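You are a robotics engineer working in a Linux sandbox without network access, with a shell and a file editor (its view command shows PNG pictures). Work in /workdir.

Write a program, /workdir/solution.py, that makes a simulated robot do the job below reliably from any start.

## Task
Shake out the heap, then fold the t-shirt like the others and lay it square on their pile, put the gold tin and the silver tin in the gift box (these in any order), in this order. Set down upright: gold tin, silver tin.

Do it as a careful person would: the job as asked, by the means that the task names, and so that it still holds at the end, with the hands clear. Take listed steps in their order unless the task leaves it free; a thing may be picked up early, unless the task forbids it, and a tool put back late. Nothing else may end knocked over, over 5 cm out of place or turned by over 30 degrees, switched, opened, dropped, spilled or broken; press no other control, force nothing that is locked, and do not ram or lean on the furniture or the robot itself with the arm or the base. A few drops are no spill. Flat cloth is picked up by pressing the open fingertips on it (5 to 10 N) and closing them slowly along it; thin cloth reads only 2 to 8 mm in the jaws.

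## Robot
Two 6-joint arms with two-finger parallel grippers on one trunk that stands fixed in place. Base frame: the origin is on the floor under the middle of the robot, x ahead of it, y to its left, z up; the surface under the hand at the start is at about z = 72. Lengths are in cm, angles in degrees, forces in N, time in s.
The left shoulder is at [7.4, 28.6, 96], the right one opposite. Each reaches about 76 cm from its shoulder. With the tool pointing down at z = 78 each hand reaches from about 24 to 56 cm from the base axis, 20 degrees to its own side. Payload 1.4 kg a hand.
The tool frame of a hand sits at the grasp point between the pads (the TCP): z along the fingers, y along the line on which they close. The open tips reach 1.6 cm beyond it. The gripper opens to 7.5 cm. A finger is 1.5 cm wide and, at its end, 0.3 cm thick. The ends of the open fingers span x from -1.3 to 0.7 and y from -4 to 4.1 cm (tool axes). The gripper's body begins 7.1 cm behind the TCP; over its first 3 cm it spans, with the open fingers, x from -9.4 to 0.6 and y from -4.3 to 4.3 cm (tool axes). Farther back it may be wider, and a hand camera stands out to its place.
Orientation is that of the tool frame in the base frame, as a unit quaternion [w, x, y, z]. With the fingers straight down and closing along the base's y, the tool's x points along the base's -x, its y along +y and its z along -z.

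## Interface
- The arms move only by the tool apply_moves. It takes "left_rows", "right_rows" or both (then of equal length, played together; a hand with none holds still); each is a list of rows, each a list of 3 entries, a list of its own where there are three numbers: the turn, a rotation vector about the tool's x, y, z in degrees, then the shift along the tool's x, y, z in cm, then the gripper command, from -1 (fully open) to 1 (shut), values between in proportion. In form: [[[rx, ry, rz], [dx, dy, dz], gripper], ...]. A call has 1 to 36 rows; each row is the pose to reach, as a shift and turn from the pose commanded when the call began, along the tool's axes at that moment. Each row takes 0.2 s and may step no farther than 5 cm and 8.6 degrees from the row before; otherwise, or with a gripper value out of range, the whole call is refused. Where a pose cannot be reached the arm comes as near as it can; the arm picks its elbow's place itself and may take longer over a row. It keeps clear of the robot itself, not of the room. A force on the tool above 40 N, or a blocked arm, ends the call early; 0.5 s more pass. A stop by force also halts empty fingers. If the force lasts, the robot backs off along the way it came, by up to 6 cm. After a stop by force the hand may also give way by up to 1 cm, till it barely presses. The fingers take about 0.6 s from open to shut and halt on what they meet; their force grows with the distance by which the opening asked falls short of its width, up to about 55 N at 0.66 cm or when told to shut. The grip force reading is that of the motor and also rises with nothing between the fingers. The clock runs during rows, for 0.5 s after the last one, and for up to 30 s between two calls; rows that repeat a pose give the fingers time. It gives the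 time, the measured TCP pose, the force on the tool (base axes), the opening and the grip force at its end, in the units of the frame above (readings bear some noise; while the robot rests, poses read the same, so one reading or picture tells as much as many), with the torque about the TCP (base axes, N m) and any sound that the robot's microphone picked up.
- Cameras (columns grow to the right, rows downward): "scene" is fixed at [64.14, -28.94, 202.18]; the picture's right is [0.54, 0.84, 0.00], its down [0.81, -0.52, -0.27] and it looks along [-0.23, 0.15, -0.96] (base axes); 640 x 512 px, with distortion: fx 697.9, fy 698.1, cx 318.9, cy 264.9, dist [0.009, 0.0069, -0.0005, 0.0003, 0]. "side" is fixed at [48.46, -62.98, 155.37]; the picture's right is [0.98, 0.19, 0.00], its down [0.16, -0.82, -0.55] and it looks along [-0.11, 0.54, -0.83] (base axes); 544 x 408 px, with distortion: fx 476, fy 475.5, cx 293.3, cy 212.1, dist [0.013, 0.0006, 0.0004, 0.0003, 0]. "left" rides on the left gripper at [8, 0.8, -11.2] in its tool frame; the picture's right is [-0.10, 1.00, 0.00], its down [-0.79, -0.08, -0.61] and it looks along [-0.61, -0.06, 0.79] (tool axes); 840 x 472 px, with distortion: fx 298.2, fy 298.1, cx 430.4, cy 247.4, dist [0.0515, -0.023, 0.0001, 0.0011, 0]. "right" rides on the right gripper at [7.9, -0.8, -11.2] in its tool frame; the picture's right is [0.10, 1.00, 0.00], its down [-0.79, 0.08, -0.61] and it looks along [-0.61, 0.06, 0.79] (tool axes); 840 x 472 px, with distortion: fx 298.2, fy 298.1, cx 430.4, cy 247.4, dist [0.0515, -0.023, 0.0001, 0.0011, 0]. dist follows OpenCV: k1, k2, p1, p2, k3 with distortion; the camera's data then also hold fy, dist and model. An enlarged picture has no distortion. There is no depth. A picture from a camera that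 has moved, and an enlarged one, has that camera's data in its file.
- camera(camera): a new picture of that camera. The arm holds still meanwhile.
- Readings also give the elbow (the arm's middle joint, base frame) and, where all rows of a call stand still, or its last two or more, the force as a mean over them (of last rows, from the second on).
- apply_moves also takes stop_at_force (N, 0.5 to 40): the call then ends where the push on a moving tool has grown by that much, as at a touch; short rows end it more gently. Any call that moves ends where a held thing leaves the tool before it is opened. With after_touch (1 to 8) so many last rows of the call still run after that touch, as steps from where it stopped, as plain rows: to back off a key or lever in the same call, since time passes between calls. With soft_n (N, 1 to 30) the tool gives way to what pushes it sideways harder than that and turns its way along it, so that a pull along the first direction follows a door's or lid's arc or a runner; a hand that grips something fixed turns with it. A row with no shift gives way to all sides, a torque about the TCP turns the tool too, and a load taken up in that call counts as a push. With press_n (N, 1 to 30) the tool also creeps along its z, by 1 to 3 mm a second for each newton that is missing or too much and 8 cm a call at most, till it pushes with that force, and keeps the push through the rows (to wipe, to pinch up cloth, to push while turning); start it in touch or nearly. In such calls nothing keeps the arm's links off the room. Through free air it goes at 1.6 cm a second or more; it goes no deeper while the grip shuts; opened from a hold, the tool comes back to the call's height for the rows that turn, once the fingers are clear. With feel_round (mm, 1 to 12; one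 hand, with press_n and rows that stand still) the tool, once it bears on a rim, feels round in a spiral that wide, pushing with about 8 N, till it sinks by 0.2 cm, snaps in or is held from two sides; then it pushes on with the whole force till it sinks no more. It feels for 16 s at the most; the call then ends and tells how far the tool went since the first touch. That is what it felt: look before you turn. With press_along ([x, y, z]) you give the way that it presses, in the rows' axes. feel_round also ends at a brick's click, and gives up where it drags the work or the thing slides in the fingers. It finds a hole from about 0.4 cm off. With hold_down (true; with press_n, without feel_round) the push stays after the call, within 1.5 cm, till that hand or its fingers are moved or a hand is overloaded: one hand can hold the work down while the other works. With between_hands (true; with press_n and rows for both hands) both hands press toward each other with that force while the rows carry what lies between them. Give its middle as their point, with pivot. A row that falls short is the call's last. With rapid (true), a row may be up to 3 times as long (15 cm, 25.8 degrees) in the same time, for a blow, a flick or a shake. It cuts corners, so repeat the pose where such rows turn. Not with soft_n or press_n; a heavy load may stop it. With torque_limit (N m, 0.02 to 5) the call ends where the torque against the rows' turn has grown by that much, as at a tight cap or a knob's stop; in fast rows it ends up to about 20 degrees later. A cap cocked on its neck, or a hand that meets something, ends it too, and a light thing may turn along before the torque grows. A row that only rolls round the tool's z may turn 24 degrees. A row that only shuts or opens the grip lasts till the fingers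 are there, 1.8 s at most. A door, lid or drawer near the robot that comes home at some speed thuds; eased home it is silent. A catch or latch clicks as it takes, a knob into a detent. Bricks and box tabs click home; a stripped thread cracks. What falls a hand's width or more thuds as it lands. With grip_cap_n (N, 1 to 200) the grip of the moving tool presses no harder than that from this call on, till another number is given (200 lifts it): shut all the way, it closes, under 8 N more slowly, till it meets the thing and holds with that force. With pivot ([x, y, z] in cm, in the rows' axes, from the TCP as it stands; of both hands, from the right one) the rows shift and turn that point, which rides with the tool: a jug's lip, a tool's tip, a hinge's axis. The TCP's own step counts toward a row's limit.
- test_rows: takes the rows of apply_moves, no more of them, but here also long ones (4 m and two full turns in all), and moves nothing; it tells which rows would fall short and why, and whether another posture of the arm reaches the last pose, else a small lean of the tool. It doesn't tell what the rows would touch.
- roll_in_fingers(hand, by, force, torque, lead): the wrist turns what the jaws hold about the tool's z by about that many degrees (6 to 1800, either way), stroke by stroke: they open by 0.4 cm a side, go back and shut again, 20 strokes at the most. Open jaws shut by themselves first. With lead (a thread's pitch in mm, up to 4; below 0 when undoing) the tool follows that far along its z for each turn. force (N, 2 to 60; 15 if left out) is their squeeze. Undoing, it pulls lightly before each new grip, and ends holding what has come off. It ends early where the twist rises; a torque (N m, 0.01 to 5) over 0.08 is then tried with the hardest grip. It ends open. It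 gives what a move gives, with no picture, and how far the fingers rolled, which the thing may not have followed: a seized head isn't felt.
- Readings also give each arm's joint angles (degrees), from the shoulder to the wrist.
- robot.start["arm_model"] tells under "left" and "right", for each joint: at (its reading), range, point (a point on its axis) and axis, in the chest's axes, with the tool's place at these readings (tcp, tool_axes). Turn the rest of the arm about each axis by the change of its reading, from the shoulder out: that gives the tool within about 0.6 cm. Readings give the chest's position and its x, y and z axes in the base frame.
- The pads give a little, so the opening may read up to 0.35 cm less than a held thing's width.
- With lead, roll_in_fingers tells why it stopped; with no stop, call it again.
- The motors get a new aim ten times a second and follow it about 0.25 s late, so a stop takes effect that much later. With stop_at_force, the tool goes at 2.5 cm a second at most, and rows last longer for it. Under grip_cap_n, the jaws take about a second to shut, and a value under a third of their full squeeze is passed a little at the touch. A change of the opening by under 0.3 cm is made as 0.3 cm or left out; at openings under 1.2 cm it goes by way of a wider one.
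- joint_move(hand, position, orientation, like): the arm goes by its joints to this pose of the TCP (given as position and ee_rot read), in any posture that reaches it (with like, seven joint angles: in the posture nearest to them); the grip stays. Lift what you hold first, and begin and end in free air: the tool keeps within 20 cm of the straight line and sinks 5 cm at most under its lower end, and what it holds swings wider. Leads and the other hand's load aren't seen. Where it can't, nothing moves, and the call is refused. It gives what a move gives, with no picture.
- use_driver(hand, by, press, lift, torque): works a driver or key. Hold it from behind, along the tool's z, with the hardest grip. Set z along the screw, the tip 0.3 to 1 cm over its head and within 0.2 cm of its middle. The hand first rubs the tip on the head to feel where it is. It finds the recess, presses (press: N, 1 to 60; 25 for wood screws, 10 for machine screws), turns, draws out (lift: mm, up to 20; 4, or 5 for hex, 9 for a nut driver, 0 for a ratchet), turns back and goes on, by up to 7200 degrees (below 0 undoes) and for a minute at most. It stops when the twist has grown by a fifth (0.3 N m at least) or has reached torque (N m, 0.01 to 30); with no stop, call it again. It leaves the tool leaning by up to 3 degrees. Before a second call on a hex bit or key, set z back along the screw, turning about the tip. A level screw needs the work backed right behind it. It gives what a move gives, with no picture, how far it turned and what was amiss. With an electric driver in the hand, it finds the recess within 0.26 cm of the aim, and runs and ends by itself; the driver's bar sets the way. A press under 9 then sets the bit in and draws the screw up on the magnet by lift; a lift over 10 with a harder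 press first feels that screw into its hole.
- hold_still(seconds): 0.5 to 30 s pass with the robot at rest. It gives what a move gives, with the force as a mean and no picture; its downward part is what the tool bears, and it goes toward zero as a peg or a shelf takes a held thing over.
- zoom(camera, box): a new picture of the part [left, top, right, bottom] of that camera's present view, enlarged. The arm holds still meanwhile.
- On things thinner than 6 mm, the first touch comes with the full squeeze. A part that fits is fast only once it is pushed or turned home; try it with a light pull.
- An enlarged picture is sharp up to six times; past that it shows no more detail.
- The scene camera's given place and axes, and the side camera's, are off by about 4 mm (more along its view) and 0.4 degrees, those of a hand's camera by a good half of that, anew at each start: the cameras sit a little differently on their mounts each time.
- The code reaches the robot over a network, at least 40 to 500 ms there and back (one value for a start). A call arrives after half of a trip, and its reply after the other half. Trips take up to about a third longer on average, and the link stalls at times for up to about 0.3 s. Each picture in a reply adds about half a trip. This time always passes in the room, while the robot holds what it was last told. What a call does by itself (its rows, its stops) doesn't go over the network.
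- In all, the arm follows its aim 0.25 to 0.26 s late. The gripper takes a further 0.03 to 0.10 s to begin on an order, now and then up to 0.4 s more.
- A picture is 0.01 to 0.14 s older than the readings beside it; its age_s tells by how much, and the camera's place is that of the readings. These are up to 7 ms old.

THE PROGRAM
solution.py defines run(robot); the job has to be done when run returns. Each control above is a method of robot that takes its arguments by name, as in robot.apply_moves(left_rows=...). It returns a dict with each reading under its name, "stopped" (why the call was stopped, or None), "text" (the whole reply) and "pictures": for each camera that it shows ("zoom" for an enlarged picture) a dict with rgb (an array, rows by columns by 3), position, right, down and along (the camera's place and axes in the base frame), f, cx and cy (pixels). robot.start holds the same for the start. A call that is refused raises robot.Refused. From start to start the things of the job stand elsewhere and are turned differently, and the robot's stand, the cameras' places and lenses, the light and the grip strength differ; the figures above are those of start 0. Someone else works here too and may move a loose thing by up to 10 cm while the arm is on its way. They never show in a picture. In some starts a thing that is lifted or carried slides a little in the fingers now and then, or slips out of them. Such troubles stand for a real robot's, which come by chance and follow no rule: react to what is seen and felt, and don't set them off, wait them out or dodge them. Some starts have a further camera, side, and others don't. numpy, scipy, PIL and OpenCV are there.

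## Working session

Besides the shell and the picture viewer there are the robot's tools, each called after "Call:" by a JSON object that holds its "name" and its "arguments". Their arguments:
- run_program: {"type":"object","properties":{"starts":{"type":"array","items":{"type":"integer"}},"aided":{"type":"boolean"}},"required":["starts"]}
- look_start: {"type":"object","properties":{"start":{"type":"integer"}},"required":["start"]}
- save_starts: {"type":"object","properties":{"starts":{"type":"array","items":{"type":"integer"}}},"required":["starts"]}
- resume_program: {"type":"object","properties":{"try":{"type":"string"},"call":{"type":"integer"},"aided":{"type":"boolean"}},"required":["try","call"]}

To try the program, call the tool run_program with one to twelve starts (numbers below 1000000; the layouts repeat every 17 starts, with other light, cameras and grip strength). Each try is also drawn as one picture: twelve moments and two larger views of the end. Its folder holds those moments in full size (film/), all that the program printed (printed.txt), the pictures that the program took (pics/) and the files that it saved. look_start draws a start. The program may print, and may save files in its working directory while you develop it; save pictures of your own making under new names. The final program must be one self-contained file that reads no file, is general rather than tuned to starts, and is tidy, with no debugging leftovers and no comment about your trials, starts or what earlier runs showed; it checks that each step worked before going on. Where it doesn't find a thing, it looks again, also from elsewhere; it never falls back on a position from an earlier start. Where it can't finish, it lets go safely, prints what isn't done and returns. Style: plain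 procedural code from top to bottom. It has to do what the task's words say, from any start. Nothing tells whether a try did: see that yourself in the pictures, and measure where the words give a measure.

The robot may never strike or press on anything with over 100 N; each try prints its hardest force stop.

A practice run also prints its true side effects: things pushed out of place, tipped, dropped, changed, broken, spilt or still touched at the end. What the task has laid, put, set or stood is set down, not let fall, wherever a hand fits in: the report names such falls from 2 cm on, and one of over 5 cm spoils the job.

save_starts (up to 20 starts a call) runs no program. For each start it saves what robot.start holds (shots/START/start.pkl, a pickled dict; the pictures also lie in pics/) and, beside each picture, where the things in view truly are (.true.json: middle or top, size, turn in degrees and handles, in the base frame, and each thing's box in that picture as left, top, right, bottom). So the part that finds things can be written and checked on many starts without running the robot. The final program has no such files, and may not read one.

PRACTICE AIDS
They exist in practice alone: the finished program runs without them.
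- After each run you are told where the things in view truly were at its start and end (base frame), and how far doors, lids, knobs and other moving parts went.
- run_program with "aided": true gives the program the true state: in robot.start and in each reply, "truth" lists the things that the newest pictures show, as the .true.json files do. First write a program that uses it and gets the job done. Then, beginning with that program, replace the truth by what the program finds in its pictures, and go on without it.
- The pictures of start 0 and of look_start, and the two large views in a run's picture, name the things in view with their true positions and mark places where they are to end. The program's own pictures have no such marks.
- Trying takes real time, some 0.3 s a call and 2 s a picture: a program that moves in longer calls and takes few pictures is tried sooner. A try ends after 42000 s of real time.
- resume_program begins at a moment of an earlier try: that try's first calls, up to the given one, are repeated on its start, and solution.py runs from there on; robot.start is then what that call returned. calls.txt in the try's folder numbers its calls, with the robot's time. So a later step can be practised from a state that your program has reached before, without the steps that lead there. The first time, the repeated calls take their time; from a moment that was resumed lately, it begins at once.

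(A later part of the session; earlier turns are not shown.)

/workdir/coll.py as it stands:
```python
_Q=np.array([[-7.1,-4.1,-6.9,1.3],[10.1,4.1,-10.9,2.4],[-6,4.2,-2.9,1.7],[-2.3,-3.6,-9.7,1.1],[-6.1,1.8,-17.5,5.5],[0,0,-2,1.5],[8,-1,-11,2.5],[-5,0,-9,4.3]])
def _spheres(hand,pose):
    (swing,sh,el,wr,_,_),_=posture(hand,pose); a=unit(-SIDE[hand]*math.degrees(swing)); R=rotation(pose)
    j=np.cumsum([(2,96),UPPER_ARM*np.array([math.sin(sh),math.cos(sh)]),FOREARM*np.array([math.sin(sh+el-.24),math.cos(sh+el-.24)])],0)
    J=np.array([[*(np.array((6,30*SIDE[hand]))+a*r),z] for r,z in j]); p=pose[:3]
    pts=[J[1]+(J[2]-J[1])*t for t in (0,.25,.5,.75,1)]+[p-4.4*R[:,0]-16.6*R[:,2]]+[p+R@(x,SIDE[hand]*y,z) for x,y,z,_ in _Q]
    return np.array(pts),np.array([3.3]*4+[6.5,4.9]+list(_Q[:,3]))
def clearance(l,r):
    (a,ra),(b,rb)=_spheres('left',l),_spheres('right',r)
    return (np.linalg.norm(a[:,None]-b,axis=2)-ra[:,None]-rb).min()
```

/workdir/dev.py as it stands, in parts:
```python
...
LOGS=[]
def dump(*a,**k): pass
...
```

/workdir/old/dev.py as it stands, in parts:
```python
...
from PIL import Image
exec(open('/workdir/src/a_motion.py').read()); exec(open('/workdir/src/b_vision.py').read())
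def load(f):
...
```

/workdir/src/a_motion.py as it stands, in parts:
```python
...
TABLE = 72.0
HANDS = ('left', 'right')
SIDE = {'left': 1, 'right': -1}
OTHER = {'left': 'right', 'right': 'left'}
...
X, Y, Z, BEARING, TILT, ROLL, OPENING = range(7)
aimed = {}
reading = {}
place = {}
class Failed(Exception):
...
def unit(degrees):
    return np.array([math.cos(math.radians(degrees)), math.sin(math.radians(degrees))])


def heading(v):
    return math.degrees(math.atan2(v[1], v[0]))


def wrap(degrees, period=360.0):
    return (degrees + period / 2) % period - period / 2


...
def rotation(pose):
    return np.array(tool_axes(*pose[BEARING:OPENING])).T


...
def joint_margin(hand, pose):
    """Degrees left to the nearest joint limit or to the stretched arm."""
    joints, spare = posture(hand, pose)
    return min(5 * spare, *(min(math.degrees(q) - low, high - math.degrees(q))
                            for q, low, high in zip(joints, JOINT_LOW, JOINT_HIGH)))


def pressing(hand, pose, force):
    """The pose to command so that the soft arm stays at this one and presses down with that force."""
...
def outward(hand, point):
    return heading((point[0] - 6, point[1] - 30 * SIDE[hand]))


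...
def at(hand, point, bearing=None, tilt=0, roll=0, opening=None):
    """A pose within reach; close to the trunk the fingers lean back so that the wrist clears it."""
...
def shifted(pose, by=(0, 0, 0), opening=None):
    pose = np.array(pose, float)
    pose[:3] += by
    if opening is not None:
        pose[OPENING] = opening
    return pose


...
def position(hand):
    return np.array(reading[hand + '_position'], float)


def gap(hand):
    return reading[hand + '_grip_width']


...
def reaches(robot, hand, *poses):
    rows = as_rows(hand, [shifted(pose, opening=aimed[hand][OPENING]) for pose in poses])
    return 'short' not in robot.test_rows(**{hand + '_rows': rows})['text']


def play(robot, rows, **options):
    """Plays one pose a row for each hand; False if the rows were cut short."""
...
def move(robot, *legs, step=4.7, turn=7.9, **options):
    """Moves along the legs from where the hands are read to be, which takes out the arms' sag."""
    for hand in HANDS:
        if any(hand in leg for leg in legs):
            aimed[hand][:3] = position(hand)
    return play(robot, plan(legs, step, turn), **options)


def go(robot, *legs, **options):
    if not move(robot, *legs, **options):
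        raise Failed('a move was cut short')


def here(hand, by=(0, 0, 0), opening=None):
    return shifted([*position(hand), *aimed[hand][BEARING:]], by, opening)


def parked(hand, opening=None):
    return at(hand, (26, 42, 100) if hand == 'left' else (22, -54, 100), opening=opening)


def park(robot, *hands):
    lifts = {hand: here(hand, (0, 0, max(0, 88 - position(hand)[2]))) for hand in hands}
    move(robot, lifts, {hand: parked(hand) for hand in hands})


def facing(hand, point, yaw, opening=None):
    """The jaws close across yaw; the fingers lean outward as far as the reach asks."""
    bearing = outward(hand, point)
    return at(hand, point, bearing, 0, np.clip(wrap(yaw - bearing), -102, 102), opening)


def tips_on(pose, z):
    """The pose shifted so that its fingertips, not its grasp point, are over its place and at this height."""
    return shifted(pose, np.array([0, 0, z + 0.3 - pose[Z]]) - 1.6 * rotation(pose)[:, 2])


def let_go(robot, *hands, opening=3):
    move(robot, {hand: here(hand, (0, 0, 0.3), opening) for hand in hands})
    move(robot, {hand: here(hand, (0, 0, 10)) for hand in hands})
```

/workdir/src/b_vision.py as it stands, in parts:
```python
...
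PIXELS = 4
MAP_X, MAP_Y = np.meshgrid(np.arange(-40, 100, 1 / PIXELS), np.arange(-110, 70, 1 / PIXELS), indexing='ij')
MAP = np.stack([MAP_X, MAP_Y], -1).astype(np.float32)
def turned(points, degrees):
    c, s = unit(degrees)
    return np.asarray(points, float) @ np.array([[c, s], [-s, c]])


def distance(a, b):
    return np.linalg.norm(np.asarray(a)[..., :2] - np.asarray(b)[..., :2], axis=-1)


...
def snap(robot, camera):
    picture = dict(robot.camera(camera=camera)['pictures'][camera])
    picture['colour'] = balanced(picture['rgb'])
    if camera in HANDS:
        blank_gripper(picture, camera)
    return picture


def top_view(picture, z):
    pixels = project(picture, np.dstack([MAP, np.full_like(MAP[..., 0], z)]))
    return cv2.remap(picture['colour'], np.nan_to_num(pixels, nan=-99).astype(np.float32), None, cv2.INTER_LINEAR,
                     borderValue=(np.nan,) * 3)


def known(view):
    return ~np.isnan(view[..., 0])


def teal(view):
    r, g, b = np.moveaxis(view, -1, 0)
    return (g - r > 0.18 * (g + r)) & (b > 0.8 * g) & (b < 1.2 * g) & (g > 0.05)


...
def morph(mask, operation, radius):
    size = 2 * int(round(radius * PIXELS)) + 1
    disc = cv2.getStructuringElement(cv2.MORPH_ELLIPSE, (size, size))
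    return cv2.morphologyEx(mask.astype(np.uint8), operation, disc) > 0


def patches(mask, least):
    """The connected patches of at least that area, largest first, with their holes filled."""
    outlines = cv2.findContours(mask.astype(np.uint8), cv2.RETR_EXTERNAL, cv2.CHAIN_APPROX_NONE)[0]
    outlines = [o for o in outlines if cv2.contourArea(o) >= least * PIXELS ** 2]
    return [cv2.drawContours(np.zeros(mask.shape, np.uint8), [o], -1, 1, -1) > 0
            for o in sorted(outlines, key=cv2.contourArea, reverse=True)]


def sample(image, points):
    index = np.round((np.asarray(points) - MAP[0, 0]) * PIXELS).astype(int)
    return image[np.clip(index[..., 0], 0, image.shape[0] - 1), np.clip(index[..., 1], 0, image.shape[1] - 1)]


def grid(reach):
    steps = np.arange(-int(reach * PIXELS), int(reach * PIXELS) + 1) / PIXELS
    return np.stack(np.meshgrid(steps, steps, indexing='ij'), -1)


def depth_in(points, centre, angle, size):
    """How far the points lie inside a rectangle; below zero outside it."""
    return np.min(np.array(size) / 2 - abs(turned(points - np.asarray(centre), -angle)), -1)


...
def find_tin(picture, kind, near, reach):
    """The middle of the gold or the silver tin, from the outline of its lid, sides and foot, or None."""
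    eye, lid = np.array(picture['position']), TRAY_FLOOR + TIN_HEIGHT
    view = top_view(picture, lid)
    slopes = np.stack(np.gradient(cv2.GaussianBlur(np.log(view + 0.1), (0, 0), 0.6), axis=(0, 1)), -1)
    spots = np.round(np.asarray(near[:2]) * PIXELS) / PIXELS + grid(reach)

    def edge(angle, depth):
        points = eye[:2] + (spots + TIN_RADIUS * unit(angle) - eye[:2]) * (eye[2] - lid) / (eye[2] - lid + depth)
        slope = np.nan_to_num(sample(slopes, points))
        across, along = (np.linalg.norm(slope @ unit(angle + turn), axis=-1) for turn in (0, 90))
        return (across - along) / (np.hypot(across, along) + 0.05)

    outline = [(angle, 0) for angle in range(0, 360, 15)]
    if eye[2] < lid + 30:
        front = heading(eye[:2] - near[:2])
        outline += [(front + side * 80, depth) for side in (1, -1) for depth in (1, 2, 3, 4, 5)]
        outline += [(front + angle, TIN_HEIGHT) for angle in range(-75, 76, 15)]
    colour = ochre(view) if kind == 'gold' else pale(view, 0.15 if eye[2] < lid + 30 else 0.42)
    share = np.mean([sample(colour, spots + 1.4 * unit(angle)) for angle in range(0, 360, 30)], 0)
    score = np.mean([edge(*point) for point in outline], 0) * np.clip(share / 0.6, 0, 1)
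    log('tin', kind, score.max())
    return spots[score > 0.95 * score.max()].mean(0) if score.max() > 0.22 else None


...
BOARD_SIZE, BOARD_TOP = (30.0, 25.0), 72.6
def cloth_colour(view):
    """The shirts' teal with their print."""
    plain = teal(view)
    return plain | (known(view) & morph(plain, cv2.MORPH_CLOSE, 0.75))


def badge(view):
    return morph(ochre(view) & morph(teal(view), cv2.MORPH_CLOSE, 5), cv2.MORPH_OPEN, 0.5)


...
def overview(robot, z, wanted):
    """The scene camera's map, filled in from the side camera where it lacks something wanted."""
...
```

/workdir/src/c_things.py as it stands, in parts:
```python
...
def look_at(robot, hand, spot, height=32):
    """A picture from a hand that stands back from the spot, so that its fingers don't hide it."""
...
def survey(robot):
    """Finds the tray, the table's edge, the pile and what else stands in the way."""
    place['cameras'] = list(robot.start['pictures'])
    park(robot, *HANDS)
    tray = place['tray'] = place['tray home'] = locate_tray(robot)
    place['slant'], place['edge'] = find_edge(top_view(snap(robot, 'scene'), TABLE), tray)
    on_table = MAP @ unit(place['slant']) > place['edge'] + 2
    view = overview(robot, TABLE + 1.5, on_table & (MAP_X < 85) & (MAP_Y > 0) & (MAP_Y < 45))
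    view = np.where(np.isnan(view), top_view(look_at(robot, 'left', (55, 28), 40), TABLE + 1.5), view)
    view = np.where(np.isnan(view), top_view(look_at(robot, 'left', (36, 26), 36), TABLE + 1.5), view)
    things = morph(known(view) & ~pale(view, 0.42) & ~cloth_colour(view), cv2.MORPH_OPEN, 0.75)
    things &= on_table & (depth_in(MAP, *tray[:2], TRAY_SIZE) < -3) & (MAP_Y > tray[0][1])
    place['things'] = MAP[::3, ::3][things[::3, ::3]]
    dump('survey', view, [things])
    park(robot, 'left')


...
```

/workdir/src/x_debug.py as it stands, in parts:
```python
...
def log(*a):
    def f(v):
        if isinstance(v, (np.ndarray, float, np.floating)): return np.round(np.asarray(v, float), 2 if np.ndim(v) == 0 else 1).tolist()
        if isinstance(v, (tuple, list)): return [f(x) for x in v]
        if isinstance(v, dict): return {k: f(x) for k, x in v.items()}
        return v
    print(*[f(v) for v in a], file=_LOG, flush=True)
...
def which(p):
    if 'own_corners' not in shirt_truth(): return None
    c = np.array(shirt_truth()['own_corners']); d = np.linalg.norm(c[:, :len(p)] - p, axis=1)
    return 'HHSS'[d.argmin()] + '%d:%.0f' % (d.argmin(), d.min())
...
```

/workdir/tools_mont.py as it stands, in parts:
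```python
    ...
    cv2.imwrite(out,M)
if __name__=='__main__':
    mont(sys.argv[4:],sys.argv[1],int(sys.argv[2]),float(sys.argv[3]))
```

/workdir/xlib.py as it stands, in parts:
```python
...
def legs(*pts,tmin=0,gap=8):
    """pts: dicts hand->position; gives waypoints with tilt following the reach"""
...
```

View /workdir/tmp/m.png

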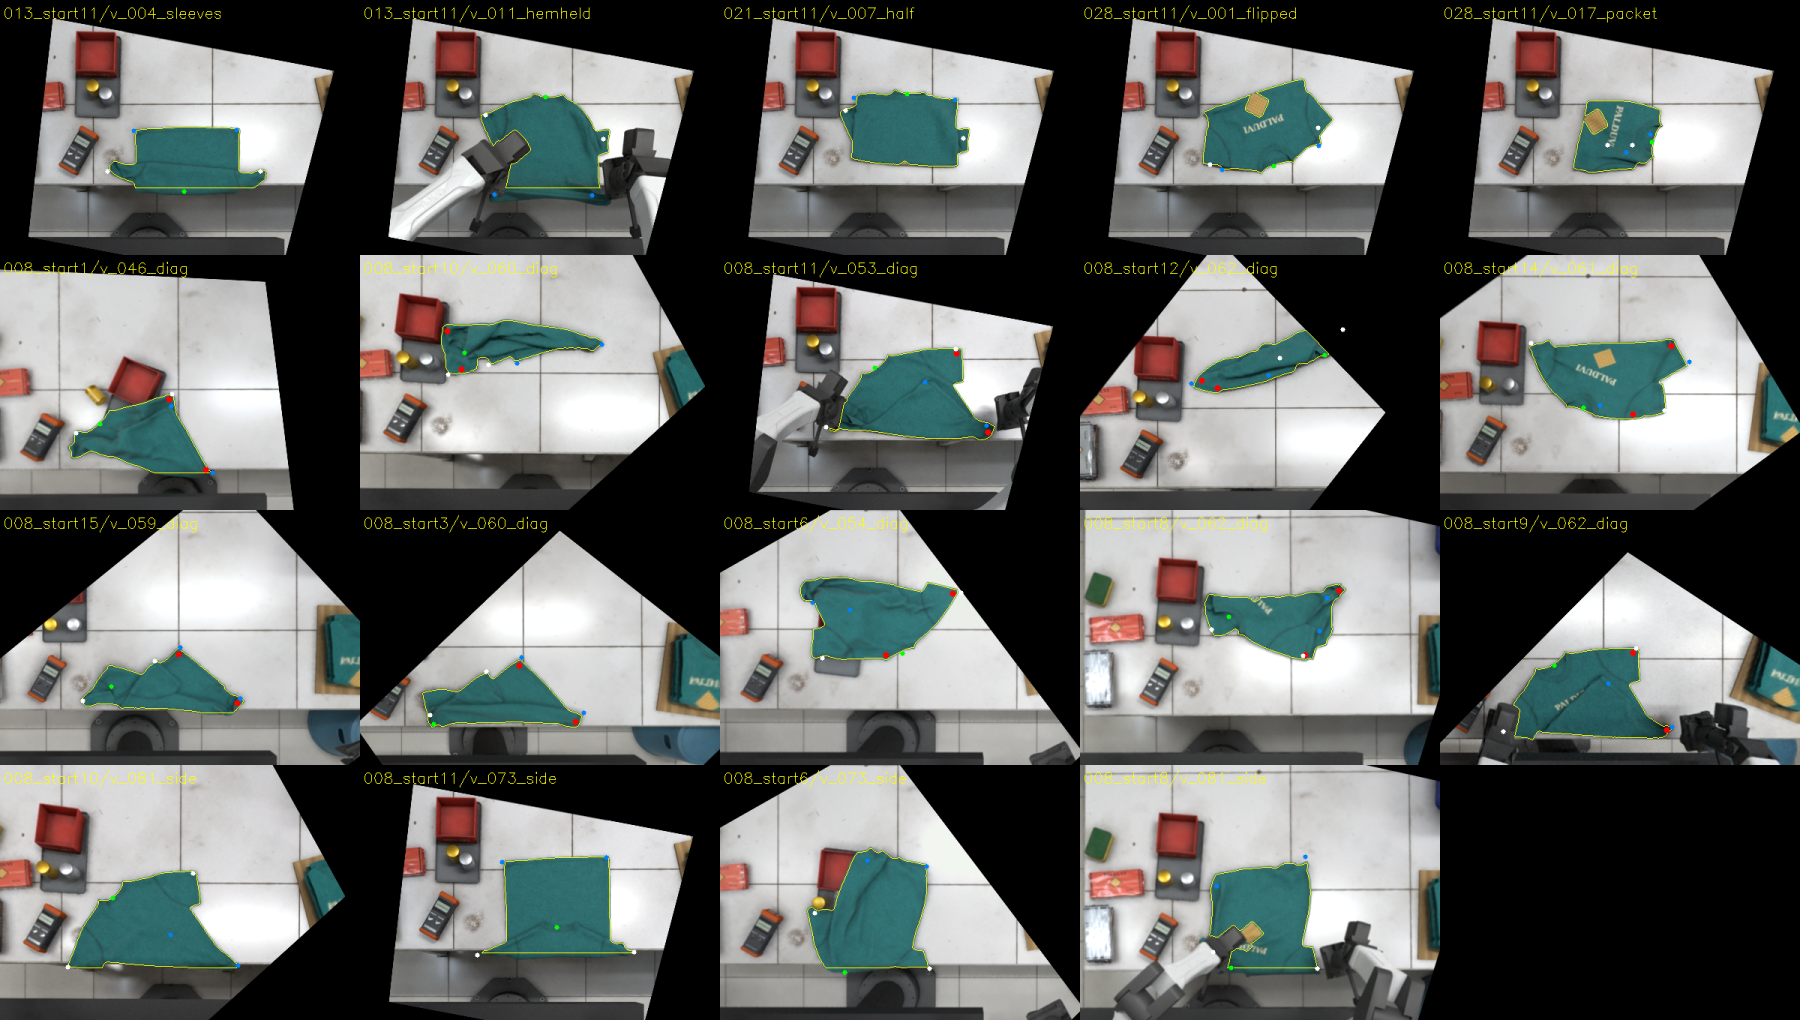

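```bash
cd /workdir && sed -i 's/if score.max() > 0.22 else None/if score.max() > 0.25 else None/' src/b_vision.py
cat > src/d_cloth.py <<'E'


# ----------------------------------------------------------- seeing the shirt

CLOTH = TABLE + 0.5
SHIRT_WIDTH = 34.6


def see_shirt(robot):
    """A map of the table and the shirt's patch on it."""
    zone = (MAP_X > place['edge'] - 1) & (depth_in(MAP, *place['pile'][:2], BOARD_SIZE) < -1)
    view = overview(robot, CLOTH, (abs(MAP_X - 52) < 14) & (abs(MAP_Y - place['middle']) < 22))
    for hand in (None, *HANDS):
        if hand and not holds(hand):
            more = top_view(look_at(robot, hand, (48, 25 * SIDE[hand] - 15), 38), CLOTH)
            view = np.where(np.isnan(more), view, more)
            park(robot, hand)
        found = patches((cloth_colour(view) | badge(view)) & zone, 60)
        if found:
            dump('shirt', view, found[:1])
            return view, found[0]
    raise Failed('the shirt was not found')


def tip_of(shirt, direction, hand=None):
    """The outermost point of the cloth in this direction, of those that the hand reaches."""
    points = MAP[shirt & (MAP_X > max(place['edge'] + 1, 23))]
    beyond = np.maximum(distance(points, (6, 30 * SIDE[hand])) - 64, 0) if hand else 0
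    return points[np.argmax(points @ unit(direction) - 3 * beyond)]


def just_inside(shirt, tip):
    return MAP[shirt & (distance(MAP, tip) < 4)].mean(0)


def hem_corners(view, shirt):
    """The corners still to take of a straight, square-ended edge as long as the hem, or None."""
    apex, bare = tip_of(shirt, 0), known(view) & ~shirt
    choices = [{hand: tip_of(shirt, turn + 35 * SIDE[hand]) for hand in HANDS} for turn in (0, 20, -20)]
    for choice in choices + [{hand: apex} for hand in HANDS if holds(OTHER[hand])]:
        left, right = (choice.get(hand, position(hand)[:2]) for hand in HANDS)
        angle = heading(left - right) - 90
        line = np.linspace(left, right, 30)[3:-3]
        straight = not (sample(bare, line - 2.5 * unit(angle)) | sample(shirt, line + 2.5 * unit(angle))).any()
        square = all(not sample(shirt, tip + turned((-6, 4 * SIDE[hand]), angle))
                     and not sample(bare, tip + turned((-9, -4 * SIDE[hand]), angle)) for hand, tip in choice.items())
        log('hem?', list(choice), distance(left, right), straight, square)
        if 28 < distance(left, right) < 39 and straight and square:
            return choice
    return None


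def collar_of_open_shirt(view, shirt):
    """Where the collar is if the shirt lies open, stretched away from the hands; else None."""
    def flaws(collar):
        down, across = collar[0] - MAP_X, abs(MAP_Y - collar[1])
        body = (across < SHIRT_WIDTH / 2 - 2.5) & (down > np.maximum(2.5, across - 5)) & (down < 26)
        around = (across > 29) | (down < 0.45 * across - 5)
        return ((body & known(view) & ~shirt).sum() + (around & shirt).sum()) / PIXELS ** 2

    top = tip_of(shirt, 0)[0]
    collar = min((np.array([top, place['middle'] + aside]) for aside in (0, 1.5, -1.5, 3, -3)), key=flaws)
    log('collar', collar, flaws(collar))
    return collar if flaws(collar) < 12 and 57 < top < 68 else None


def print_on(view, shirt):
    return morph(shirt, cv2.MORPH_ERODE, 1) & (view[..., 0] > 0.72 * view[..., 1]) & (view[..., 0] > 0.35)


def straight_edge(shirt, rough):
    """The middle, outward direction and length of the straight edge that faces about this way."""
    border = MAP[shirt & ~morph(shirt, cv2.MORPH_ERODE, 0.25)]
    border = border[sample(shirt, border - 2 * unit(rough)) & ~sample(shirt, border + 1.5 * unit(rough))]
    heights = [border @ unit(angle) for angle in rough + np.arange(-24, 25, 2)]
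    points = border[max((abs(h - level) < 0.8 for h in heights for level in h[::4]), key=np.sum)]
    along = np.linalg.svd(points - points.mean(0), full_matrices=False)[2][0]
    low, high = np.percentile((points - points.mean(0)) @ along, (1, 99))
    return points.mean(0) + along * (low + high) / 2, rough + wrap(heading(along) + 90 - rough, 180), high - low


def end_of(shirt, start, direction):
    """Where the cloth ends on the way from a point on it."""
    line = start + np.arange(0, 45, 0.125)[:, None] * unit(direction)
    return line[np.argmin(sample(shirt, line))]


# ---------------------------------------------------------- handling the shirt

misfits = {hand: [] for hand in HANDS}


def holds(hand):
    return aimed[hand][OPENING] == 0 and gap(hand) > 0.06


def carry(robot, *legs, **options):
    go(robot, *legs, **options)
    if not all(holds(hand) for hand in HANDS if hand in legs[-1]):
        raise Failed('the shirt slipped out')


def measure_misfit(robot, hand, view, spot):
    """How far from its place on the map the hand's own camera sees the cloth round the spot."""
    near, reach = np.round(spot * PIXELS) / PIXELS, 4.5
    seen = sample(top_view(snap(robot, hand), CLOTH), near + grid(10))
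    mapped = sample(view, near + grid(10 + reach))
    weight = np.exp(-distance(grid(10), (0, 0)) / 3.5) * known(seen)
    cost = sum(cv2.matchTemplate(np.float32(known(mapped) & (teal(mapped) == cloth)),
                                 np.float32(weight * (teal(seen) != cloth)), cv2.TM_CCORR) for cloth in (True, False))
    shifts = -grid(reach)
    best = shifts.reshape(-1, 2)[np.argmin(cost + 0.5 * distance(shifts, misfit(hand, spot)) ** 2)]
    log('misfit', hand, spot, best, cost.min())
    misfits[hand].append((spot, best))
    return best


def misfit(hand, spot):
    """The shift from the map to the hand's own readings, from what was measured nearby."""
    weights = [math.exp(-distance(where, spot) / 8) for where, _ in misfits[hand]]
    return sum((w * shift for w, (_, shift) in zip(weights, misfits[hand])), np.zeros(2)) / (sum(weights) + 0.03)


def on_table(hand, spot, yaw=None, tilt=0):
    """The pose with both fingertips on the table round the spot."""
    bearing = outward(hand, spot) if yaw is None else yaw
    return tips_on(at(hand, (*spot, TABLE + 2), bearing, tilt), TABLE)


def pinch(robot, view, poses, width=3.0, force=6):
    """Looks from close above, presses the open fingertips on the cloth and closes them along it."""
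    spots = {hand: pose[:2] + 1.6 * rotation(pose)[:2, 2] for hand, pose in poses.items()}
    go(robot, *({hand: shifted(pose, (*misfit(hand, spots[hand]), up), 7.5) for hand, pose in poses.items()}
                for up in (10, 5)))
    poses = {hand: shifted(pose, (*measure_misfit(robot, hand, view, spots[hand]), 0), width)
             for hand, pose in poses.items()}
    pressed = {hand: pressing(hand, pose, force) for hand, pose in poses.items()}
    move(robot, {**{hand: shifted(pose, (0, 0, 2.5)) for hand, pose in poses.items()}, 'rows': 2})
    move(robot, poses, pressed, pressed, {**{hand: shifted(p, opening=1.4) for hand, p in pressed.items()}, 'rows': 3},
         {hand: shifted(pose, opening=0) for hand, pose in pressed.items()},
         {hand: shifted(pose, (0, 0, 2.5), 0) for hand, pose in poses.items()}, step=2.5)
    missed = [hand for hand in poses if not holds(hand)]
    if missed:
        let_go(robot, *missed)
        raise Failed('the fingers did not catch the cloth')


def abreast(centre, z, width, angle=0, jaws=12):
    """The hands side by side across the angle, turned toward each other by jaws."""
    return {hand: facing(hand, (*(centre + SIDE[hand] * width / 2 * unit(angle + 90)), z), angle - SIDE[hand] * jaws)
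            for hand in HANDS}


def lifted(up, *hands):
    return {hand: here(hand, (0, 0, up)) for hand in hands}


def apart():
    return float(np.linalg.norm(position('left') - position('right')))


def shake(robot, *hands):
    play(robot, {hand: [shifted(aimed[hand], (0, 0, -10)), aimed[hand]] * 2 for hand in hands}, rapid=True)


# ------------------------------------------------------------- shaking it out

def take_heap(robot):
    _, heap = see_shirt(robot)
    depth = cv2.distanceTransform(np.uint8(heap), cv2.DIST_L2, 3)
    top = at('right', (*MAP[depth == depth.max()][0], TABLE + 5.5), opening=4)
    move(robot, {'right': shifted(top, (0, 0, 12))}, {'right': top, 'rows': 4}, {'right': shifted(top, opening=0)})


def draw_out(robot):
    """The right hand shakes the shirt and trails it over the table, which leaves a corner at the far end."""
    x, start = max(42, place['edge'] + 13), min(place['middle'] + 20, 10)
    carry(robot, lifted(12, 'right'), {'right': at('right', (x, (start + position('right')[1]) / 2, 131))})
    shake(robot, 'right')
    carry(robot, {'right': at('right', (x, start, 126))}, {'right': at('right', (x, start - 51, TABLE + 5))})
    view, shirt = see_shirt(robot)
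    return view, just_inside(shirt, tip_of(shirt, 90))


def take_far_corners(robot):
    """Ends with two corners that lie far apart in the hands."""
    if holds('left'):
        go(robot, lifted(8, 'left'), {'left': at('left', (max(42, place['edge'] + 13), place['middle'] + 18, TABLE + 4))})
        let_go(robot, 'left')
    park(robot, *(hand for hand in HANDS if not holds(hand)))
    if not holds('right'):
        view, shirt = see_shirt(robot)
        pinch(robot, view, {'right': on_table('right', just_inside(shirt, tip_of(shirt, 90, 'right')))}, 4)
    for wanted in (52, 46, 43, 0):
        view, spot = draw_out(robot)
        hand = 'left' if distance(spot, position('right')) > wanted else 'right'
        log('strip', distance(spot, position('right')), 'held', which(position('right')), 'tip', which(spot))
        if hand == 'right':
            let_go(robot, 'right')
        pinch(robot, view, {hand: on_table(hand, spot)}, 4)
        if hand == 'left':
            return


def spread(robot, width):
    """Both hands pull the shirt taut, shake it and lay it on the table toward the robot."""
    middle = place['middle']
    carry(robot, lifted(8, *HANDS), abreast((48, middle), 123, width or max(apart() - 2, 30)))
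    if width is None:
        while reading['right_ft_force'][1] - reading['left_ft_force'][1] < 7 and apart() < 55:
            carry(robot, abreast((48, middle), 123, apart() + 4.5))
        width = apart() - 1
    log('spread', width, apart(), reading['right_ft_force'][1] - reading['left_ft_force'][1])
    shake(robot, *HANDS)
    top = TABLE + (41 if width > 43 else 49)
    carry(robot, abreast((61, middle), top, width), {'rows': 2}, abreast((28, middle), top - 31, width), step=4)
    return width


def swap_hands(robot):
    """Turns the shirt round: both corners are laid to the left and each is taken by the other hand."""
    near, far = np.array([max(place['edge'] + 5, 33), 3]), np.array([56, -2])
    carry(robot, abreast((46, place['middle']), 119, 28),
          *({'left': at('left', (near[0], near[1] - back, z), tilt=20), 'right': at('right', (far[0], far[1] - back, z))}
            for back, z in ((21, 110), (18, 92), (0, 76))))
    let_go(robot, *HANDS)
    park(robot, *HANDS)
    view, shirt = see_shirt(robot)
    near, far = (just_inside(shirt, tip_of(shirt & (distance(MAP, spot) < distance(MAP[shirt], spot).min() + 8), way))
                 for spot, way in ((near, 115), (far, 65)))
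    log('swap', which(near), which(far))
    pinch(robot, view, {'right': on_table('right', near, -20)})
    carry(robot, lifted(6, 'right'), {'right': facing('right', (near[0] + 3, near[1] - 20, 84), 0)})
    pinch(robot, view, {'left': on_table('left', far)})


def open_out(robot):
    """Ends with the shirt on its chest and the hem's corners in the hands; gives the collar's place."""
    width = None
    if not all(map(holds, HANDS)):
        take_far_corners(robot)
    for _ in range(6):
        width = spread(robot, width)
        view, shirt = see_shirt(robot)
        log('LAID', width, [which(position(hand)) for hand in HANDS])
        collar = collar_of_open_shirt(view, shirt) if width < 38 else None
        if collar is not None and print_on(view, shirt).sum() < 6 * PIXELS ** 2:
            return collar
        if collar is not None:
            swap_hands(robot)
            continue
        tips, apex = hem_corners(view, shirt), tip_of(shirt, 0)
        near = max(place['edge'] + 7, 31)
        carry(robot, abreast((near - 1, place['middle']), 80, width - 3), abreast((near, place['middle']), 76, width - 4))
        if tips:
            width = SHIRT_WIDTH - 2
        else:
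            hand = (min if width > 43 else max)(HANDS, key=lambda hand: distance(apex, position(hand)))
            hand = hand if distance(apex, tip_of(shirt, 0, hand)) < 6 else OTHER[hand]
            tips, width = {hand: tip_of(shirt, 0, hand)}, None
        log('take', {hand: which(tip) for hand, tip in tips.items()})
        let_go(robot, *tips)
        pinch(robot, view, {hand: on_table(hand, just_inside(shirt, tip)) for hand, tip in tips.items()})
    take_far_corners(robot)
    raise Failed('the shirt did not open out')


# -------------------------------------------------------------------- folding

def fold_in_half(robot, collar):
    """Lays the hem over the shoulders."""
    width, middle = SHIRT_WIDTH - 0.6, place['middle']
    end = {hand: collar[0] - 2 + misfit(hand, (collar[0], middle + 16 * SIDE[hand]))[0] for hand in HANDS}

    def hem(back, z, slack):
        return {hand: abreast((end[hand] - back, middle), z, width - slack, jaws=0)[hand] for hand in HANDS}

    carry(robot, hem(21, 93, 0), step=3)
    carry(robot, hem(6, 83, 0), hem(0, 76, 1.5), step=3)
    carry(robot, hem(0, 75, 2))
    let_go(robot, *HANDS)
    park(robot, *HANDS)


def see_half_fold(robot, rough):
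    view, shirt = see_shirt(robot)
    middle, angle, length = straight_edge(shirt, rough)
    depths = [distance(end_of(shirt, start, angle + 180), start) + 2
              for start in middle + turned([(-2, -10), (-2, 0), (-2, 10)], angle)]
    log('HALF', middle, angle, length, depths)
    if length < 27 or min(depths) < 20 or max(depths) > 27.5:
        raise Failed('the fold across the shirt is crooked')
    return view, shirt, middle, angle


def turn_over(robot):
    """Lifts the halved shirt by its fold and draws it over the table's edge, which lays it smooth with the chest up."""
    view, shirt, middle, angle = see_half_fold(robot, 180)
    ends = {hand: end_of(shirt, middle + turned((-3, -15.3 * SIDE[hand]), angle), angle) for hand in HANDS}
    pinch(robot, view, {hand: on_table(hand, end, -90 * SIDE[hand]) for hand, end in ends.items()}, 4)
    width, y, brink, fold = SHIRT_WIDTH - 1.6, place['middle'], max(place['edge'] - 4, 16), np.array([59.5, -12])
    carry(robot, abreast((42, y), 90, width - 2, 0, 90), abreast((38, y), 101, width, 0, 90), step=3.5)
    move(robot, abreast((brink, y), 101, width, 0, 90), abreast((brink, y), 90, width, 0, 90), step=3.5)
    carry(robot, abreast((brink + 11, y), 86, width, 0, 90), abreast((50, -15), 79, width, 10, 90),
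          abreast(fold - 2 * unit(20), 74.5, width - 1, 20, 90), abreast(fold, 74.2, width - 2, 20, 90),
          abreast(fold - 1.5 * unit(20), 74.2, width - 3, 20, 90), step=2.5)
    let_go(robot, *HANDS)
    park(robot, *HANDS)


FOLDED = (24.0, 21.0)


def take_side_line(robot):
    """Takes both ends of the line along which the shirt's left side is to be folded under."""
    view, shirt, middle, angle = see_half_fold(robot, 20)
    mark = badge(view) & shirt
    if mark.sum() < 10 * PIXELS ** 2:
        raise Failed('the chest is not on top')
    line = MAP[mark].mean(0) + turned((-3, FOLDED[1] / 2 - 0.5), angle)
    foot = end_of(shirt, line, angle)
    shoulder = end_of(shirt, line, angle + 180) + 3 * unit(angle)
    log('side line', foot, shoulder, MAP[mark].mean(0))
    pinch(robot, view, {'left': on_table('left', foot - 0.5 * unit(angle), angle - 90)}, 5)
    pinch(robot, view, {'right': on_table('right', shoulder, angle, 22)}, 7, 8)
    return {'left': (2.5, 0.7, 90), 'right': (distance(foot, shoulder), 3.2, 180)}


def fold_sides(robot, grips, centres, direction, level):
    """Lays the hanging shirt away from the robot and then back over itself, so that both sides end up under the chest.

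    A grip tells how far from the packet's foot the hand holds, how much cloth is in its jaws and how these are turned.
    """
    def line(out, up, lying=0, taut=1.0):
        poses = {}
        for hand, (along, caught, yaw) in grips.items():
            offset = (along - FOLDED[0] / 2 - SIDE[hand] * taut / 2, out + caught * unit(lying)[1])
            spot, z = centres[hand] + turned(offset, direction), level + up - caught * unit(lying)[0]
            poses[hand] = tips_on(facing(hand, (*spot, z + 1), direction + yaw, 22), z)
        return poses

    half, width = FOLDED[1] / 2, FOLDED[1]
    carry(robot, line(half - 17, width + 20), {'rows': 2}, step=3.5)
    carry(robot, line(half - 17, width + 18), line(half, width + 1), step=2.5)
    carry(robot, line(half, width + 1))
    snap(robot, 'side')
    carry(robot, line(-2, 9, 20), line(2 - half, 3, 70), line(-half, 1.5, 90, 0), step=2.5)
    carry(robot, line(-half, 1.2, 90, 0))
    snap(robot, 'side')
    move(robot, {hand: here(hand, opening=2.5) for hand in HANDS})
    move(robot, {hand: here(hand, -4 * rotation(aimed[hand])[:, 2]) for hand in HANDS}, step=2)
    park(robot, *HANDS)


def fold_on_table(robot):
    fold_in_half(robot, open_out(robot))
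    turn_over(robot)
    grips = take_side_line(robot)
    centre = np.array([max(place['edge'] + 15, 44), place['packet']])
    raised = abreast((46, -8), 100, apart(), -30, 0)
    carry(robot, lifted(8, *HANDS), {'left': raised['left'], 'right': facing('right', raised['right'][:3], 60, 22)}, step=3)
    fold_sides(robot, grips, dict.fromkeys(HANDS, centre), -90, TABLE)
E
python3 - <<'E'
import re
s=open('/workdir/src/a_motion.py').read()
s=s.replace('''def facing(hand, point, yaw, opening=None):''','''def facing(hand, point, yaw, tilt=0):''').replace("return at(hand, point, bearing, 0, np.clip(wrap(yaw - bearing), -102, 102), opening)","return at(hand, point, bearing, tilt, np.clip(wrap(yaw - bearing), -102, 102))")
open('/workdir/src/a_motion.py','w').write(s)
s=open('/workdir/src/c_things.py').read()
s=s.replace("on_table","table")
open('/workdir/src/c_things.py','w').write(s)
E
grep -h "parking\|^tray" runs/031_*/log.txt runs/030_*/log.txt | cut -c1-150; ls runs/031_start2 runs/031_start2/pics | head -50
```

```text
tray [[40.8, 0.8], -12.5, 0.63] edge 0 23.75
parking [58.5, 25.5, 0.0]
tray [[70.0, 24.2], -2.0, 0.48]
tray [[42.8, 0.8], -13.0, 0.63]
tray [[50.2, -10.2], 0.0, 0.65] edge 0 33.75
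parking [55.5, 13.5, 0.0]
tray [[67.0, 12.5], -1.5, 0.51]
tray [[50.2, -8.2], 0.0, 0.65]
tray [[28.5, -26.0], -47.5, 0.55] edge -46 22.0
tray [[40.8, 4.8], -12.5, 0.52] edge -1 23.41
parking [58.5, 30.0, 0.0]
tray [[70.2, 28.2], -1.0, 0.51]
tray [[41.0, 5.2], -13.5, 0.5]
tray [[35.8, 9.2], 8.5, 0.54] edge 0 18.75
parking [58.5, 30.0, 0.0]
tray [[40.8, 0.8], -12.5, 0.63] edge 0 23.75
parking [58.5, 25.5, 0.0]
tray [[70.5, 25.5], -4.5, 0.48]
tray [[50.2, -10.2], 0.0, 0.65] edge 0 33.75
parking [55.5, 13.5, 0.0]
tray [[67.2, 12.0], -2.0, 0.52]
tray [[50.8, -8.5], -1.0, 0.63]
tray [[28.5, -26.0], -47.5, 0.55] edge -46 22.0
tray [[44.0, 3.0], -4.5, 0.67] edge 0 28.5
parking [58.5, 25.5, 0.0]
tray [[71.0, 24.5], -5.5, 0.56]
tray [[45.5, 4.2], -6.0, 0.68]
runs/031_start2:
calls.txt
d_009_survey.pkl
film
film.png
log.txt
pics
printed.txt
solution.py
v_009_survey.png

runs/031_start2/pics:
000_left.json
000_left.png
000_right.json
000_right.png
000_scene.json
000_scene.png
000_side.json
000_side.png
002_scene.json
002_scene.png
003_scene.json
003_scene.png
004_scene.json
004_scene.png
005_side.json
005_side.png
007_left.json
007_left.png
009_left.json
009_left.png
013_right.json
013_right.png
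015_right.json
015_right.png
019_left.json
019_left.png
028_scene.json
028_scene.png
030_left.json
030_left.png
034_left.json
034_left.png
043_scene.json
043_scene.png
044_scene.json
044_scene.png
047_left.json
047_left.png
```

```bash
cd /workdir && python3 - <<'E'
s=open('/workdir/src/d_cloth.py').read()
s=s.replace("""    width, y, brink, fold = SHIRT_WIDTH - 1.6, place['middle'], max(place['edge'] - 4, 16), np.array([59.5, -12])
""","""    width, y, brink = SHIRT_WIDTH - 1.6, place['middle'], max(place['edge'] - 4, 16)
    fold = np.array([59.5, y + 5])
""").replace("abreast((50, -15), 79","abreast((50, y + 2), 79").replace("place['packet']","place['middle'] + 10").replace("abreast((46, -8), 100","abreast((46, centre[1] - 2), 100")
open('/workdir/src/d_cloth.py','w').write(s)
E
cat > dry.py <<'E'
"""kinematic dry run of the cloth stages with made-up pictures"""
exec(open('/workdir/dev.py').read())
def which(p): return None
class Fake:
    t=0
    def apply_moves(s,rapid=False,**k):
        import sys
        f=sys._getframe(1); names=[]
        while f:
            if f.f_code.co_name not in('play','move','go','carry','<module>'): names.append('%s:%d'%(f.f_code.co_name,f.f_lineno))
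            f=f.f_back
        s.name=names[0]; r={'stopped':None,'text':''}
        for h in HANDS:
            a=(np.zeros(3),Rotation.identity()); m=3 if rapid else 1
            for rv,d,g in k.get(h+'_rows',[]):
                b=(np.array(d),Rotation.from_rotvec(rv,degrees=True))
                assert np.linalg.norm(b[0]-a[0])<=5*m and np.degrees((a[1].inv()*b[1]).magnitude())<=8.6*m,(names,h)
                a=b
            q=Rotation.from_matrix(rotation(aimed[h])).as_quat()
            r[h+'_position']=aimed[h][:3].tolist(); r[h+'_ee_rot']=[q[3],*q[:3]]; r[h+'_grip_width']=max(.3,aimed[h][6]); r[h+'_ft_force']=[0,0,0]
        s.t+=.2*len(next(v for n,v in k.items() if n.endswith('rows')))+.8
        return r
_play=play
def play(robot,rows,**o):
    n=len(next(iter(rows.values()))); full={h:rows.get(h,[aimed[h].copy()]*n) for h in HANDS}
    ok=_play(robot,rows,**o)
    c=[clearance(l,r) for l,r in zip(full['left'],full['right'])]; k=int(np.argmin(c))
    if c[k]<4: print(robot.name,'CLEAR %.1f'%c[k],full['left'][k].round(),full['right'][k].round())
    for h in rows:
        m=[joint_margin(h,p) for p in rows[h]]; k=int(np.argmin(m))
        if m[k]<1.5: print(robot.name,'REACH',h,'%.1f'%m[k],rows[h][k].round())
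    return ok
HALF=[(0,0.9),(3.3,0.7),(5.1,0),(6,1.2),(14,4.6),(26,11.6),(21,20.9),(17.3,20.5),(17.3,24)]
def synth(collar,a,half=HALF,mark=True):
    P=np.array(half+[(-u,v) for u,v in half[::-1]]); P=turned(P[:,::-1],a)+collar
    m=cv2.fillPoly(np.zeros(MAP_X.shape,np.uint8),[np.int32((P-MAP[0,0])*PIXELS)[:,::-1]],1)>0
    v=np.where(m[...,None],(.15,.45,.45),1.).astype(np.float32)
    if mark: v[depth_in(MAP,collar+20*unit(a),a+45,(6,6))>0]=(.9,.7,.35)
    return v,m
queue=[]
def see_shirt(robot): return queue.pop(0)
def measure_misfit(*a,**k): return np.zeros(2)
def snap(*a): pass
def reset(edge,middle):
    R=Fake(); place.update(edge=edge,middle=middle)
    for h in HANDS: aimed[h]=parked(h,7.5)
    reading.update(R.apply_moves(left_rows=[]))
    return R
if __name__=='__main__':
  for edge,m in((33.7,-17),(18.7,-10),(28.5,-13)):
    print('---',edge,m); R=reset(edge,m)
    box=lambda c,a,s:(lambda k:(np.where(k[...,None],(.15,.45,.45),1.),k))(depth_in(MAP,c,a,s)>0)
    queue[:]=[box((48,-38),0,(15,15)),box((44,m-5),0,(6,56))]
    take_heap(R); take_far_corners(R); spread(R,None)
    near=max(edge+7,31); carry(R,abreast((near-1,m),80,52),abreast((near,m),76,51))
    let_go(R,*HANDS); pinch(R,None,{h:on_table(h,np.array([57,m+15.5*SIDE[h]])) for h in HANDS})
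    spread(R,32.6); queue[:]=[box((46,-10),0,(24,24))]; swap_hands(R); spread(R,32.6)
    open_out=lambda r:np.array([62,m])
    queue[:]=[synth(np.array([62,m]),180,mark=False),synth(np.array([60.5,m+5])-24*unit(20),20)]
    fold_on_table(R); print('t',R.t)
  print(LOGS[-4:])
E
python3 dry.py
```

```text
--- 33.7 -17Traceback (most recent call last):
  File "/workdir/dry.py", line 55, in <module>
    near=max(edge+7,31); carry(R,abreast((near-1,m),80,52),abreast((near,m),76,51))
                         ~~~~~^^^^^^^^^^^^^^^^^^^^^^^^^^^^^^^^^^^^^^^^^^^^^^^^^^^^^
  File "<string>", line 98, in carry
  File "<string>", line 229, in go
  File "<string>", line 225, in move
  File "/workdir/dry.py", line 26, in play
    ok=_play(robot,rows,**o)
  File "<string>", line 179, in play
  File "/workdir/dry.py", line 12, in apply_moves
    s.name=names[0]; r={'stopped':None,'text':''}
           ~~~~~^^^
IndexError: list index out of range
```

```bash
cd /workdir && sed -i "s/,'carry','<module>')/,'carry')/" dry.py && python3 dry.py
```

```text
--- 33.7 -17
swap_hands:223 CLEAR 1.9 [ 39. -15.  92. -54.  32.   0.   0.] [ 56. -20.  92.  11.  22.   0.   0.]
let_go:258 CLEAR 3.3 [ 39.   3.  76. -40.  20.   0.   3.] [56. -2. 76. 29. 26.  0.  3.]
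let_go:259 CLEAR 3.0 [ 39.   3.  86. -40.  20.   0.   3.] [56. -2. 86. 29. 28.  0.  3.]
park:243 CLEAR 2.7 [ 39.   3.  88. -40.  20.   0.   3.] [56. -2. 88. 29. 30.  0.  3.]
t 165.99999999999997
--- 18.7 -10
swap_hands:223 CLEAR 3.3 [ 33. -16.  96. -59.  31.   0.   0.] [ 56. -21.  96.  10.  28.   0.   0.]
t 168.4
--- 28.5 -13
swap_hands:223 CLEAR 3.2 [ 34. -16.  96. -59.  33.   0.   0.] [ 56. -21.  96.  10.  28.   0.   0.]
t 167.19999999999996
[('spread', 32.6, 32.6, 0), ('HALF', array([ 38.04999924, -13.125     ]), 180.0, np.float64(34.75), [np.float64(21.125), np.float64(23.125), np.float64(21.125)]), ('HALF', array([60.31201968, -8.05944288]), 19.905774576807545, np.float64(34.653285636901856), [np.float64(21.125), np.float64(23.125), np.float64(21.125)]), ('side line', array([57.22161039,  1.43638067]), array([39.9444465 , -4.81983488]), array([56.747807, -9.370614], dtype=float32))]
```

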